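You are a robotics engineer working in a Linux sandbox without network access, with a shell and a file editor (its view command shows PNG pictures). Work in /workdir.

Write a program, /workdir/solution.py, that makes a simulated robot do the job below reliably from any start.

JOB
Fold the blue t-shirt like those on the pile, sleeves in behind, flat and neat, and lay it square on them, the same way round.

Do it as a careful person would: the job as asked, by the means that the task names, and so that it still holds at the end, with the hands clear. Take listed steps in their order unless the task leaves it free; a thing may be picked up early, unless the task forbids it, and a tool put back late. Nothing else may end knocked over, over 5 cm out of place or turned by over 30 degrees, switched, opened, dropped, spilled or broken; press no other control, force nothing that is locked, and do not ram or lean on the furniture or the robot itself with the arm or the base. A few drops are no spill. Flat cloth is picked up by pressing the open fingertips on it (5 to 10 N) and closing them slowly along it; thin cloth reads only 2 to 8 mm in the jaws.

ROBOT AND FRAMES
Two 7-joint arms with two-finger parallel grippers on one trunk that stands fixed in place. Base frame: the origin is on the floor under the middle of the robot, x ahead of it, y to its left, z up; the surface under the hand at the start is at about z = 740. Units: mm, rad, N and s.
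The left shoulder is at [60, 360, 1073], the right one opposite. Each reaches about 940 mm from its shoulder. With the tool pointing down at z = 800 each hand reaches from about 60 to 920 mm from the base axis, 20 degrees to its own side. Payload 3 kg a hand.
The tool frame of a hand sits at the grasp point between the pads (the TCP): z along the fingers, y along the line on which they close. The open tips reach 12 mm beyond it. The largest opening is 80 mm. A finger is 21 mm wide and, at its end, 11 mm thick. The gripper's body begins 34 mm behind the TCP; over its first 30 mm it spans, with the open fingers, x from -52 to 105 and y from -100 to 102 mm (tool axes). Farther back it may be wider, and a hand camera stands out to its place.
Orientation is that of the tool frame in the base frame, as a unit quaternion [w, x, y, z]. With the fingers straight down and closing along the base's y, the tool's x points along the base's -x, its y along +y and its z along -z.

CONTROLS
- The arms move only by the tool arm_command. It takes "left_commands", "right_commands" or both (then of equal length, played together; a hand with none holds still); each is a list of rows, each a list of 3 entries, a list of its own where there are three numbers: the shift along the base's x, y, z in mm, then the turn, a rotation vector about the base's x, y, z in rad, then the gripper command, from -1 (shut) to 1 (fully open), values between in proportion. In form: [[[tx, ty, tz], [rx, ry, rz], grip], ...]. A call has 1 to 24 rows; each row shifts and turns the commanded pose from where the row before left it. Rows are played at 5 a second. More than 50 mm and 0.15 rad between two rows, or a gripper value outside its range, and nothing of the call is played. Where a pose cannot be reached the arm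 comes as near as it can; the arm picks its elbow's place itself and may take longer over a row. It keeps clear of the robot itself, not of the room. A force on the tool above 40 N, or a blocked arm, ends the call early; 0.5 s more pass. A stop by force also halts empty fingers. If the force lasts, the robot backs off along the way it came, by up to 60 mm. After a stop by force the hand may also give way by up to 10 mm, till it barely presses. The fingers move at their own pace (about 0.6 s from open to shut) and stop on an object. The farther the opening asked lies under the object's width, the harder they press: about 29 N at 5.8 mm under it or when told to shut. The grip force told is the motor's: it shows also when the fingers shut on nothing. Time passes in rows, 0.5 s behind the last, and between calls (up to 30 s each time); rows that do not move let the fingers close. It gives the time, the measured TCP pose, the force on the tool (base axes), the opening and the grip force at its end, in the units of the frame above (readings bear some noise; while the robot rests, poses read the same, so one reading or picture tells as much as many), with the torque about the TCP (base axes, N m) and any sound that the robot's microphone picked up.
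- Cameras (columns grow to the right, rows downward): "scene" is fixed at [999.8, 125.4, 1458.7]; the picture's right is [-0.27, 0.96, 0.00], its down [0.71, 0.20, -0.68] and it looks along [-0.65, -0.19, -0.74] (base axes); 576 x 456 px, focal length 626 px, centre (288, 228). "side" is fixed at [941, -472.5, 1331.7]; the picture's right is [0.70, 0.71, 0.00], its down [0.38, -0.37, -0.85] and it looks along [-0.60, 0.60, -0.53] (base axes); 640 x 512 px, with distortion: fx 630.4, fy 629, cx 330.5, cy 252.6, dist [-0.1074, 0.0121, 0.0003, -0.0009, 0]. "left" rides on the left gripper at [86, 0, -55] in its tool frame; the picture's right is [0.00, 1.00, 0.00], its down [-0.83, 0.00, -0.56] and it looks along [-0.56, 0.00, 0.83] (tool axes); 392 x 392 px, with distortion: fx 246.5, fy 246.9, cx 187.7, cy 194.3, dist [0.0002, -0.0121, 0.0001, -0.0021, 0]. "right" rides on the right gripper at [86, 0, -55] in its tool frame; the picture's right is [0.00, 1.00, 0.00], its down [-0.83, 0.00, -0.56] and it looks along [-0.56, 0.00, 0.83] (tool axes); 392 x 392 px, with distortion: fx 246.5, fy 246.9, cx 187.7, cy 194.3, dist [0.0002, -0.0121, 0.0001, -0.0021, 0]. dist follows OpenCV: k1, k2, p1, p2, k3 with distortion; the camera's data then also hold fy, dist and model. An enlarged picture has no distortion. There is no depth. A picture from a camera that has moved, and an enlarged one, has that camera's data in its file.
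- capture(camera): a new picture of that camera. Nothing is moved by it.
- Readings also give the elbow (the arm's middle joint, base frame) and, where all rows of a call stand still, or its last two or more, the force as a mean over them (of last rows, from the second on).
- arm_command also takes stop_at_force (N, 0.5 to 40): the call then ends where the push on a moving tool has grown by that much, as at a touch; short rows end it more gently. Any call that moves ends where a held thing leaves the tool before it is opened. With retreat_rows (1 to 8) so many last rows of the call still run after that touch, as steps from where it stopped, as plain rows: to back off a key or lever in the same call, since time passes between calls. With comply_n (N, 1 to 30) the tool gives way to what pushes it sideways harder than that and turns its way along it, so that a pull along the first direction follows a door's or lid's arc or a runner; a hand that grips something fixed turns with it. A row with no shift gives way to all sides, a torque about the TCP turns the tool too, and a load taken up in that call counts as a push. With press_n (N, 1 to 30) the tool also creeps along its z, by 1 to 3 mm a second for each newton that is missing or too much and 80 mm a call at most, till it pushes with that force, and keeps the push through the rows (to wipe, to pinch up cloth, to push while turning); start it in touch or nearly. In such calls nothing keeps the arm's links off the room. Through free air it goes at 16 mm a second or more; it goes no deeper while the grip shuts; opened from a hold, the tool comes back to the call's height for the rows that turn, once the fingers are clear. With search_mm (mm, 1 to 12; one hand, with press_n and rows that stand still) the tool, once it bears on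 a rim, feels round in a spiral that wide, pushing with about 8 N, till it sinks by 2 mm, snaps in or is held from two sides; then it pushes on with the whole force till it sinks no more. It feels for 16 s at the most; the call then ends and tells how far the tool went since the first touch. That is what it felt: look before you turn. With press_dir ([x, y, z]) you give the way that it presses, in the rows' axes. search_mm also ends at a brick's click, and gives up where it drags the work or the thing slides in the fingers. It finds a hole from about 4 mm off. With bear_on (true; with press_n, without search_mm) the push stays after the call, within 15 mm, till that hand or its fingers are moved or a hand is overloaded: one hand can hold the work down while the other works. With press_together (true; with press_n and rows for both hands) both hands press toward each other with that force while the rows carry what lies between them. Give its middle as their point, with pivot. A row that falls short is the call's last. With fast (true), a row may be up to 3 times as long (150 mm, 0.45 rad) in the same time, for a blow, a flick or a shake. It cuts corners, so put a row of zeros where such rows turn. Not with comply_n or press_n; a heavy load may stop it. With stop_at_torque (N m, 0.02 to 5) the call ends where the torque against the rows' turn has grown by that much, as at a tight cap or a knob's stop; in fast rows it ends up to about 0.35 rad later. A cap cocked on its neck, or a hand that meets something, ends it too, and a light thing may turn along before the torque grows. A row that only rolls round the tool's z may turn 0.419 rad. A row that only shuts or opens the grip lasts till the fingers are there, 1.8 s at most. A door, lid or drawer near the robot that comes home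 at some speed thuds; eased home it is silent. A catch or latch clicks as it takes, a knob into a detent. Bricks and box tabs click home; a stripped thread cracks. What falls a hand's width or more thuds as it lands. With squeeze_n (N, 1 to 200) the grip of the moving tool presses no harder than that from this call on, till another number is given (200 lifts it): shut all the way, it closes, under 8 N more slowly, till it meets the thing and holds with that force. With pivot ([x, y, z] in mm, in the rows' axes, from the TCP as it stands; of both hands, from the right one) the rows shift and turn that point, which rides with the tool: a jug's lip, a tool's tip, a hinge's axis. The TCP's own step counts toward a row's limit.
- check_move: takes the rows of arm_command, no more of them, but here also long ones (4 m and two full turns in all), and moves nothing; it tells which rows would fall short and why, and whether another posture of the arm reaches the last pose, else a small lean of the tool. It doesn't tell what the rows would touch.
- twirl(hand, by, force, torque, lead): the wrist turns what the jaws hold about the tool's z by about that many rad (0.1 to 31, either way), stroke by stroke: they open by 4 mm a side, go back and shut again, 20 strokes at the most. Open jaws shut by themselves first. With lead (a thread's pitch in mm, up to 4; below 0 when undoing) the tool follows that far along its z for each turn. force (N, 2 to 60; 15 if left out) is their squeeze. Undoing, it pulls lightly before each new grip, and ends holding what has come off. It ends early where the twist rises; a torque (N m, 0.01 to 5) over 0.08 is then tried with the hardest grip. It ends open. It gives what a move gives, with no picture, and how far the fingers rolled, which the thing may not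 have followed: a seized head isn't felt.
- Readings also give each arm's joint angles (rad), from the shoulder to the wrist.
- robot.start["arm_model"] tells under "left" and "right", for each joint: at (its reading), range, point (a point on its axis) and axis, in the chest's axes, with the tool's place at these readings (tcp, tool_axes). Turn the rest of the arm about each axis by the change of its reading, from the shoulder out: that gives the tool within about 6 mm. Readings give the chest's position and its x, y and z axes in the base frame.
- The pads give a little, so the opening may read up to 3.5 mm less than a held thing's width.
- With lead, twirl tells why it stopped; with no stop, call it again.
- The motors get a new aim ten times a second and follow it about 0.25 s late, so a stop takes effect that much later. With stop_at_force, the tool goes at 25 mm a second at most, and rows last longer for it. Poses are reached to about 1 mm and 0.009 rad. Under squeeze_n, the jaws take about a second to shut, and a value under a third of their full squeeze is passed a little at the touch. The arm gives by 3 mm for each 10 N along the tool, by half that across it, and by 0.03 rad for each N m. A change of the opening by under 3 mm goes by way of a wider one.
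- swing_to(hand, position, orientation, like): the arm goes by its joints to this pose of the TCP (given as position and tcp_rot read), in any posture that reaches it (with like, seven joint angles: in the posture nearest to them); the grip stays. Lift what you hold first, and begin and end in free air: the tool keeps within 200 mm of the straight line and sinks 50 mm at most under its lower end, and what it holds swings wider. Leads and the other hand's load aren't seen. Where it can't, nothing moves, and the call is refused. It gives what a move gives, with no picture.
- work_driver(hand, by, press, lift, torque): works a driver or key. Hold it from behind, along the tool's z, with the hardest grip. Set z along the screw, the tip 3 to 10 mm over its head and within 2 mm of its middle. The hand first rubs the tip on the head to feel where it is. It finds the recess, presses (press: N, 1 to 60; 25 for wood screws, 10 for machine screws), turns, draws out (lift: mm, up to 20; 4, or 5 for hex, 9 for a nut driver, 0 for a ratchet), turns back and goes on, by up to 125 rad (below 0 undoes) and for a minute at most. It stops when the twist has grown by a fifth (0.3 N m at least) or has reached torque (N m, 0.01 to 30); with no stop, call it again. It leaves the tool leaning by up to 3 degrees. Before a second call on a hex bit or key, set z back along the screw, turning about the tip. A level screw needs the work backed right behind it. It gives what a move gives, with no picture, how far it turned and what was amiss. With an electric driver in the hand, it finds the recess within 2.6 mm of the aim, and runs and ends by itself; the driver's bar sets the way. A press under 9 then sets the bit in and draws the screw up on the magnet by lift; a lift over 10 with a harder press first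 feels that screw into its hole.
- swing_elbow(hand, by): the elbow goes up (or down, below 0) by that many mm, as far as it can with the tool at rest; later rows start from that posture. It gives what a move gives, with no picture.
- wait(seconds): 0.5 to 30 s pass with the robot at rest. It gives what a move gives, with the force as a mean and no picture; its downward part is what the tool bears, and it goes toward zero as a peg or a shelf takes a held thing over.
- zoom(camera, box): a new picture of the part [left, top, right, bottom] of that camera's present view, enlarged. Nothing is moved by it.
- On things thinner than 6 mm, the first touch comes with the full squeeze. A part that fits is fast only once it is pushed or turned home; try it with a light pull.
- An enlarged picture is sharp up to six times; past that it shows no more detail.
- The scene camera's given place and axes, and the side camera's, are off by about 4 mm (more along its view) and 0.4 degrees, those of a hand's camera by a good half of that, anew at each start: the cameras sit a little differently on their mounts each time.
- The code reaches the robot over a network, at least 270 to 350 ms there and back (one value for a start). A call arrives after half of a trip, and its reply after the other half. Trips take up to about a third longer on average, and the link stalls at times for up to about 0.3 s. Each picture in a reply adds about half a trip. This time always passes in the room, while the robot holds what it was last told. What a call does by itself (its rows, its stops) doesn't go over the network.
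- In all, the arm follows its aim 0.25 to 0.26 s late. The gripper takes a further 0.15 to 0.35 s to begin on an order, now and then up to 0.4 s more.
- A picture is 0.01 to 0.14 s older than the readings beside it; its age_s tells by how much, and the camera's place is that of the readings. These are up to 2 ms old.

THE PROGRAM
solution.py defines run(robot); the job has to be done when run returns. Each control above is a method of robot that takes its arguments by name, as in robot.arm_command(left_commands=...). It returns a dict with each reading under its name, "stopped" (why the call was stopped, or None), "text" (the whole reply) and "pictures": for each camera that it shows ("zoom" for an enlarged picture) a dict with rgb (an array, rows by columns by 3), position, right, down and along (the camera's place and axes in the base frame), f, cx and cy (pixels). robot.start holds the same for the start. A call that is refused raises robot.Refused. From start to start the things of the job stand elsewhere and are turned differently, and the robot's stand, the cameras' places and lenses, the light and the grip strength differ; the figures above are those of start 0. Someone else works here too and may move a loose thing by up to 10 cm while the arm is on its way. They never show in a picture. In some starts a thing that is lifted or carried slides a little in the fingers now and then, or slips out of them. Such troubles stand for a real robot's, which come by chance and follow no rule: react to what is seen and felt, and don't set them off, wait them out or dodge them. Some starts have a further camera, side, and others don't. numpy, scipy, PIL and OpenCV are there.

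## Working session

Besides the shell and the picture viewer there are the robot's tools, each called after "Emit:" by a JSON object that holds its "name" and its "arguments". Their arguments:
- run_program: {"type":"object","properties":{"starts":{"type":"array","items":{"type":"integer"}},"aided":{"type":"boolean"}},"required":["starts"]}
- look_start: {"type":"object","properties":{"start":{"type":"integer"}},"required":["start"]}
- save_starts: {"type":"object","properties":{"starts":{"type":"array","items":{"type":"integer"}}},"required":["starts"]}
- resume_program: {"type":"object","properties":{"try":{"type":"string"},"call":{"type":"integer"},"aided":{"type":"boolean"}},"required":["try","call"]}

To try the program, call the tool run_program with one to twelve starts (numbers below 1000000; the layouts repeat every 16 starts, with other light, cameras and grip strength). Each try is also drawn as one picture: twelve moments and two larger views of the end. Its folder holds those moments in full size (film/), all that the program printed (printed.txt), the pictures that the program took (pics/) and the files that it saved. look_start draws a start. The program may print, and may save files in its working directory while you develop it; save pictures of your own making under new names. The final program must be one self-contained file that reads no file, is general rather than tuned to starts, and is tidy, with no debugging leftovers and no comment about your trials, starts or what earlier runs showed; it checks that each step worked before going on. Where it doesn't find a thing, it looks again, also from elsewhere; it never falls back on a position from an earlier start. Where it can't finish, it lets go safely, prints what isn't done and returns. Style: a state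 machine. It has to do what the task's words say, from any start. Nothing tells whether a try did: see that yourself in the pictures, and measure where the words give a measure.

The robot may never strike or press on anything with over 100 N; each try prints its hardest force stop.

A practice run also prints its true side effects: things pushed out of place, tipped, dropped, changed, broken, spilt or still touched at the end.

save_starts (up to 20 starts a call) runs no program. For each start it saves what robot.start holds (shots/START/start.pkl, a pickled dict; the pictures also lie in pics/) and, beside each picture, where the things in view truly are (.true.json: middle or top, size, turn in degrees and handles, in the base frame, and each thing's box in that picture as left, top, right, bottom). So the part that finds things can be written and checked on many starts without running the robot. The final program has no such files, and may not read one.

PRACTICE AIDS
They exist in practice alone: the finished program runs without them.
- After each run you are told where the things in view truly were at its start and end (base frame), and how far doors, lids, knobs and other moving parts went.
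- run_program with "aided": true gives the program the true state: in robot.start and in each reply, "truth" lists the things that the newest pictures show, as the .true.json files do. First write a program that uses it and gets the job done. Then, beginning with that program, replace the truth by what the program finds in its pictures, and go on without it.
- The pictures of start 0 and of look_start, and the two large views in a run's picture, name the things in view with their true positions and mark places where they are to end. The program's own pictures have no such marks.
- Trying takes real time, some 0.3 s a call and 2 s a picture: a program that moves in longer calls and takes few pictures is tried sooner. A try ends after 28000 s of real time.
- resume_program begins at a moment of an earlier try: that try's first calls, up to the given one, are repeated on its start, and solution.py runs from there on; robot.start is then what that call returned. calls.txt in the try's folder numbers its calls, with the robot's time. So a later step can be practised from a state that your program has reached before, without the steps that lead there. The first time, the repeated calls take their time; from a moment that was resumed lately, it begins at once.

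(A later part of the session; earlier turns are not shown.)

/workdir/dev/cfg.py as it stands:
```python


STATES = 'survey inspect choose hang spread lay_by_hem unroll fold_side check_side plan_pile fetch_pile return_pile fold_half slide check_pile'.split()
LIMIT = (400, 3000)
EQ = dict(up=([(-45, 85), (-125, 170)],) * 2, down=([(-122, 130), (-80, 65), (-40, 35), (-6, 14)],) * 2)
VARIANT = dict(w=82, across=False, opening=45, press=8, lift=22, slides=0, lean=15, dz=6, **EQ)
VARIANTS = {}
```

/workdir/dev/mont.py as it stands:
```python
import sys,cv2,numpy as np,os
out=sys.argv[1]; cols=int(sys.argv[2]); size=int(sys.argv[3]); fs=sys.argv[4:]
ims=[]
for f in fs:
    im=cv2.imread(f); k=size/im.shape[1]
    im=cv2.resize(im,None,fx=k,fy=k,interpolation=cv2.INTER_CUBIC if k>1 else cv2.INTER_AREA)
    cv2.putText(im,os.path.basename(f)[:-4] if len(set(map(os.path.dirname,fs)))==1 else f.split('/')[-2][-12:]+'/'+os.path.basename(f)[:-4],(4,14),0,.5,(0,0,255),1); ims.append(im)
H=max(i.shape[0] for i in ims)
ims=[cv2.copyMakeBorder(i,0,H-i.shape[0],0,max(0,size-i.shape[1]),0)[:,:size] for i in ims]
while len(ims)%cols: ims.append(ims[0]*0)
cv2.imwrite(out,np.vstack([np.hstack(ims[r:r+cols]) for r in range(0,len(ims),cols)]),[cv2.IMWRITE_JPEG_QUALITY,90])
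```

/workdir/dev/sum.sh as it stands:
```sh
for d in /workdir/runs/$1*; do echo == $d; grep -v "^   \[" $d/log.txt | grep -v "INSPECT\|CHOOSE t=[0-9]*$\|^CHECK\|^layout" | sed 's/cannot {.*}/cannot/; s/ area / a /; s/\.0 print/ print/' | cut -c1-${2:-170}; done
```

```bash
cd /workdir; for k in 9 4 13 1; do echo == $k; grep -A3 "CASE" runs/021_start$k/log.txt | grep "CASE\|n=7 \|stopped" | grep -v " l:" | cut -c1-260; grep -c "stopped" runs/021_start$k/log.txt; tail -2 runs/021_start$k/log.txt | cut -c1-200; done
```

```text
== 9
CASE 22 11
   [35.0 r3] n=7 stopped in row 3 (right hand): the force on the tool changed by as much as was asked; the  r:[ 469 -360  765] e=[0. 0. 0.] w=80.0 F=[-0.1, -0.4, -0.6] q=[-0.4  0.4  0.4  2.5 -1.4  0.5 -0.6]
CASE 22 6
   [49.5 r1] n=3 stopped in row 3 (right hand): the force on the tool passed its limit at 40 N (the reading r:[ 460 -324  755] e=[0. 0. 0.] w=80.0 F=[0.2, -0.8, 0.6] q=[-0.3  0.4  0.4  2.5 -1.4  0.5 -0.5]
    VARIANT.update(lean=ln, dz=dz); job.stacked = True; log('CASE', ln, dz); job.push_pile(home, True)
4
<run_path>.Trouble: stopped in row 3 (right hand): the force on the tool passed its limit at 40 N (the readings are from after the stop); the commanded pose is now the measured one

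== 4
CASE 22 11
   [36.3 r3] n=7 stopped in row 3 (right hand): the force on the tool changed by as much as was asked; the  r:[ 606 -263  762] e=[0. 0. 0.] w=79.9 F=[-0.6, -0.2, -0.2] q=[ 0.3  0.6 -0.1  2.1 -0.7  0.6 -0.9]
CASE 22 6
   [57.5 r9] n=7  r:[ 625 -359  757] e=[ 1.5  0.4 -0.6] w=79.9 F=[1.1, 0.0, 0.9] q=[ 0.1  0.6 -0.1  2.1 -0.7  0.5 -1. ]
CASE 15 6
   [82.8 r9] n=7  r:[ 625 -358  757] e=[ 1.5  1.3 -0.6] w=79.9 F=[-1.0, 1.8, 0.5] q=[ 0.   0.6 -0.   2.1 -0.6  0.5 -1.2]
CASE 15 6
   [106.6 r8] n=7  r:[ 624 -360  759] e=[ 0.6 -0.3  0.9] w=79.9 F=[-0.4, 0.3, -0.2] q=[ 0.   0.6 -0.   2.1 -0.6  0.5 -1.2]
CASE 10 6
   [131.1 r7] n=7  r:[ 625 -360  758] e=[ 1.1 -0.3  0.3] w=79.9 F=[-0.1, 1.1, 0.0] q=[-0.   0.6  0.   2.1 -0.5  0.4 -1.3]
CASE 15 28
   [157.0 r8] n=7  r:[ 625 -359  779] e=[ 1.3  0.4 -1.1] w=79.9 F=[0.5, 0.7, -0.8] q=[-0.   0.6  0.   2.1 -0.6  0.5 -1.2]
1
   [161.7 r2] n=7  r:[ 694 -464 1057] e=[0.3 0.1 0. ] w=79.9 F=[0.4, 0.3, 0.6] q=[-0.1  0.6 -0.1  1.2 -0.   1.7 -0.2] l:[ 518  524 1027] e=[-1.5  3.9 -3.2] w=80.2 F=[0.0, -0.2, 0.1] q=[-0.2 -0.1 -0.2 
   pile [ 673.1 -455.5] 8.0 0.74 true [([680.0, -454.0, 771.0], 7.0), ([675.0, -367.0, 750.0], 10.0)]
== 13
CASE 22 11
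   [37.2 r3] n=7 stopped in row 3 (right hand): the force on the tool changed by as much as was asked; the  r:[ 578 -277  764] e=[0. 0. 0.] w=80.3 F=[1.1, -0.6, 0.0] q=[ 0.3  0.6 -0.1  2.2 -0.7  0.6 -0.8]
CASE 22 6
   [60.2 r9] n=7  r:[ 588 -365  757] e=[-0.6 -0.4 -0.6] w=80.3 F=[-0.2, 0.6, 0.7] q=[ 0.2  0.6 -0.2  2.2 -0.7  0.4 -0.9]
CASE 15 6
   [86.5 r10] n=7  r:[ 589 -365  757] e=[ 0.3 -0.9 -0.6] w=80.3 F=[0.4, 0.6, -0.1] q=[ 0.1  0.6 -0.1  2.2 -0.6  0.4 -1.1]
CASE 15 6
   [111.1 r8] n=7  r:[ 589 -364  758] e=[ 0.4 -0.  -0.3] w=80.3 F=[-0.6, -0.4, 0.2] q=[ 0.1  0.6 -0.1  2.2 -0.6  0.4 -1.1]
CASE 10 6
   [137.2 r9] n=7  r:[ 588 -365  756] e=[-0.6 -0.5 -1.7] w=80.3 F=[0.0, -0.2, -0.1] q=[-0.   0.6 -0.   2.2 -0.5  0.4 -1.2]
CASE 15 28
   [162.7 r9] n=7  r:[ 589 -365  778] e=[ 0.2 -0.5 -1.6] w=80.3 F=[-0.2, 0.1, 0.4] q=[ 0.   0.5 -0.   2.2 -0.6  0.4 -1.1]
1
   [166.7 r2] n=7  r:[ 652 -470 1056] e=[ 0.1 -0.3 -0.9] w=80.3 F=[0.2, -0.4, -0.4] q=[-0.1  0.4 -0.1  1.5 -0.   1.6 -0.2] l:[ 518  520 1030] e=[-2.  -0.4  0.5] w=80.1 F=[0.5, -0.1, 0.9] q=[-0.2 -0.1 
   pile [ 629.  -462.1] 4.9 0.72 true [([636.0, -463.0, 771.0], 3.0), ([638.0, -382.0, 750.0], 7.0)]
== 1
CASE 22 11
   [35.6 r3] n=7 stopped in row 3 (right hand): the force on the tool changed by as much as was asked; the  r:[ 496 -339  762] e=[0. 0. 0.] w=80.3 F=[1.1, 0.3, -0.5] q=[-0.   0.4  0.1  2.5 -1.1  0.5 -0.6]
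CASE 22 6
   [54.7 r4] n=7 stopped in row 4 (right hand): the force on the tool changed by as much as was asked; the  r:[ 497 -350  759] e=[0. 0. 0.] w=80.3 F=[-0.3, 0.2, -0.7] q=[-0.   0.4  0.   2.5 -1.1  0.5 -0.6]
CASE 15 6
   [74.1 r7] n=7  r:[ 509 -434  757] e=[ 0.4 -0.9 -1.4] w=80.3 F=[-0.6, 0.4, 0.0] q=[-0.2  0.4 -0.   2.4 -1.   0.3 -1. ]
CASE 15 6
   [98.8 r8] n=7  r:[ 510 -432  758] e=[0.7 0.2 0.3] w=80.3 F=[-0.3, -0.8, 1.7] q=[-0.2  0.4  0.   2.4 -1.   0.3 -0.9]
CASE 10 6
   [125.1 r9] n=7  r:[ 510 -433  756] e=[ 0.8 -0.7 -1.9] w=80.3 F=[-0.5, 1.0, 0.0] q=[-0.4  0.5  0.1  2.4 -0.9  0.3 -1.1]
CASE 15 28
   [150.7 r7] n=7  r:[ 509 -434  780] e=[ 0.1 -1.7 -0.3] w=80.3 F=[0.6, 0.8, 0.5] q=[-0.4  0.4  0.2  2.5 -1.   0.4 -0.9]
2
   [155.3 r2] n=7  r:[ 578 -539 1057] e=[ 2.9 -1.7  0.6] w=80.3 F=[-0.7, -0.3, -0.3] q=[-0.5  0.2  0.2  1.7 -0.2  1.5 -0.2] l:[ 519  518 1032] e=[-0.6 -1.7  2.5] w=79.7 F=[0.9, -1.0, 0.4] q=[ 0.  -0.1
   pile [ 542.  -533.6] 6.1 0.74 true [([545.0, -534.0, 771.0], 5.0), ([545.0, -453.0, 750.0], 8.0)]
```

```bash
cd /workdir; sed -i "s/lean=15, dz=6,/lean=12, dz=7,/" dev/cfg.py; sh dev/sum.sh 018 120 | grep -v SWING | head -90; ls runs/018_start3/*.jpg runs/018_start0/*.jpg runs/018_start12/*.jpg runs/016_start3/*.jpg | xargs -n1 basename | tr '\n' ' '
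```

```text
== /workdir/runs/018_start0
SURVEY t=0
   p01_look a 30384 print 0.0 mid [632.6  -1.1] ext None
CHOOSE t=10 416.55486983502055 486.55486983502055 1009.5548698350206 0.0 [ 630.6 -420. ] -8.862815154758398
HANG t=10
   p02_look a 46759 print 0.0 mid [612.3  85.8] ext None
SPREAD t=33
   p03_look a 111770 print 5803.0 mid [597.1   6.1] ext None
SPREAD t=56
   p04_look a 103100 print 0.0 mid [594.3  -4.3] ext None
LAY_BY_HEM t=82
   p05_look a 125271 print 5931.0 mid [648.2  -2.7] ext None
UNROLL t=106
   p06_look a 137815 print 5894.0 mid [620.7  -5.1] ext [-214.1  231.6 -271.4  144.5]
FOLD_SIDE t=118
   p08_look a 99578 print 5738.0 mid [622.6 -44.5] ext [-214.5   86.7 -253.1  161.6]
FOLD_SIDE t=146
   p10_look a 69744 print 5898.0 mid [620.4  -8. ] ext [ -90.7   79.4 -265.   153.8]
FOLD_HALF t=172
   pile [ 632.6 -420.4] -8.9 0.79
   p12_packet ball offset (120, -30) now [120.9 -28.9] -2.2
SLIDE t=205
   p13_packet ball offset (120, -30) now [ 3.1 -5. ] 1.7
== /workdir/runs/018_start1
SURVEY t=0
   p01_look a 29582 print 0.0 mid [634.6 -52.6] ext None
CHOOSE t=11 317.61302331876095 387.61302331876095 911.613023318761 0.0 [ 523.6 -534.1] 9.272342841644639
HANG t=11
   p02_look a 54627 print 0.0 mid [520.4  72.5] ext None
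SPREAD t=36
   p03_look a 100007 print 5871.0 mid [496.5 -14.3] ext None
SPREAD t=62
   p04_look a 102349 print 0.0 mid [489.3  13. ] ext None
LAY_BY_HEM t=83
   p05_look a 132425 print 5859.0 mid [567.   -0.4] ext None
UNROLL t=104
   p06_look a 129800 print 5914.0 mid [507.2  11.5] ext [-207.4  254.2 -290.3   91.1]
FOLD_SIDE t=119
   p08_look a 97603 print 5372.0 mid [500.4 -20.4] ext [-218.7   96.7 -242.8  157.4]
FOLD_SIDE t=151
   p10_look a 61071 print 5255.0 mid [486.5  19.5] ext [ -89.1   70.7 -251.9  154.6]
FOLD_HALF t=186
   pile [ 524.5 -537.4] 8.2 0.82
   cannot left hand would fall short: row 7, 8, 9, 10, 11, 12 (row 7: joint 1 at its end (1 is at the shoulder); short b
   cannot left hand would fall short: row 7, 8, 9, 10, 11, 12 (row 7: joint 1 at its end (1 is at the shoulder); short b
   cannot left hand would fall short: row 7, 8, 9, 10, 11, 12 (row 7: joint 1 at its end (1 is at the shoulder); short b
   cannot left hand would fall short: row 7, 8, 9, 10, 11, 12 (row 7: joint 1 at its end (1 is at the shoulder); short b
   cannot left hand would fall short: row 7, 8, 9, 10, 11, 12 (row 7: joint 1 at its end (1 is at the shoulder); short b
   cannot left hand would fall short: row 7, 8, 9, 10, 11, 12 (row 7: joint 1 at its end (1 is at the shoulder); short b
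   cannot left hand would fall short: row 7, 8, 9, 10, 11, 12 (row 7: joint 1 at its end (1 is at the shoulder); short b
   cannot left hand would fall short: row 7, 8, 9, 10, 11, 12 (row 7: joint 1 at its end (1 is at the shoulder); short b
   cannot left hand would fall short: row 7, 8, 9, 10, 11, 12 (row 7: joint 1 at its end (1 is at the shoulder); short b
   cannot left hand would fall short: row 7, 8, 9, 10, 11, 12 (row 7: joint 1 at its end (1 is at the shoulder); short b
   cannot left hand would fall short: row 7, 8, 9, 10, 11, 12 (row 7: joint 1 at its end (1 is at the shoulder); short b
   cannot left hand would fall short: row 7, 8, 9, 10, 11, 12 (row 7: joint 1 at its end (1 is at the shoulder); short b
TROUBLE the pile is out of reach
   p11_look a 61428 print 5272.0 mid [486.4  19.3] ext [ -79.6   77.8 -253.6  154.8]
HANG t=207
   p12_look a 49211 print 0.0 mid [453.5  64.8] ext None
SPREAD t=230
   p13_look a 75780 print 0.0 mid [443.   16.9] ext None
LAY_BY_HEM t=253
   p14_look a 124300 print 5169.0 mid [544.2   6.2] ext None
UNROLL t=279
   p15_look a 135974 print 5130.0 mid [523.5   6.7] ext [-219.4  227.3 -262.8  153. ]
FOLD_SIDE t=295
   p17_look a 100707 print 4645.0 mid [521.  -26.8] ext [-217.6   92.7 -262.5  158.7]
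FOLD_SIDE t=328
   p19_look a 65188 print 4301.0 mid [514.   11.5] ext [ -90.1   74.9 -267.6  153.3]
FOLD_HALF t=358
   pile [ 524.7 -537.5] 8.1 0.82
   p21_packet ball offset (90, 0) now [97.4  6.1] -2.2
SLIDE t=397
LIMIT
== /workdir/runs/018_start12
SURVEY t=0
   p01_look a 29324 print 0.0 mid [ 591.6 -148.2] ext None
CHOOSE t=12 315.09765581118154 385.09765581118154 903.0976558111815 0.0 [ 633.1 -530.3] 2.824667045892783
HANG t=12
   p02_look a 45703 print 0.0 mid [518.4  68.8] ext None
SPREAD t=40
   p03_look a 94425 print 5710.0 mid [484.7   2.4] ext None
SPREAD t=67
   p04_look a 103529 print 0.0 mid [500.  21.] ext None
LAY_BY_HEM t=99
   p05_look a 121648 print 5812.0 mid [544.9   5.5] ext None
UNROLL t=127
   p06_look a 134825 print 5746.0 mid [520.5   4.4] ext [-191.8  213.2 -271.9  147.7]
FOLD_SIDE t=143
   p08_look a 100108 print 4646.0 mid [520.5 -25.8] ext [-189.7   94.8 -269.6  156.7]
p01_look.jpg p02_look.jpg p03_look.jpg p04_look.jpg p05_look.jpg p06_look.jpg p07_hang.jpg p08_look.jpg p09_hang.jpg p10_look.jpg p11_pile.jpg p12_hang.jpg p13_hang.jpg p14_end.jpg p15_end.jpg p16_end.jpg p01_look.jpg p02_look.jpg p03_look.jpg p04_look.jpg p05_look.jpg p06_look.jpg p07_hang.jpg p08_look.jpg p09_hang.jpg p10_look.jpg p11_hang.jpg p12_packet.jpg p13_packet.jpg p14_end.jpg p15_end.jpg p01_look.jpg p02_look.jpg p03_look.jpg p04_look.jpg p05_look.jpg p06_look.jpg p07_hang.jpg p08_look.jpg p09_hang.jpg p10_look.jpg p11_hang.jpg p12_packet.jpg p13_packet.jpg p14_packet.jpg p15_end.jpg p16_end.jpg p01_look.jpg p02_look.jpg p03_look.jpg p04_look.jpg p05_look.jpg p06_look.jpg p07_hang.jpg p08_look.jpg p09_hang.jpg p10_look.jpg p11_hang.jpg p12_packet.jpg p13_packet.jpg p14_packet.jpg p15_end.jpg p16_end.jpg 
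```

```bash
cd /workdir; F=""; for r in 018_start0 018_start12 018_start3 016_start3; do for p in 06_look 07_hang 08_look 09_hang 10_look; do F="$F runs/$r/p$p.jpg"; done; done; python3 dev/mont.py pics/m.jpg 5 390 $F
```

```text
(no output)
```

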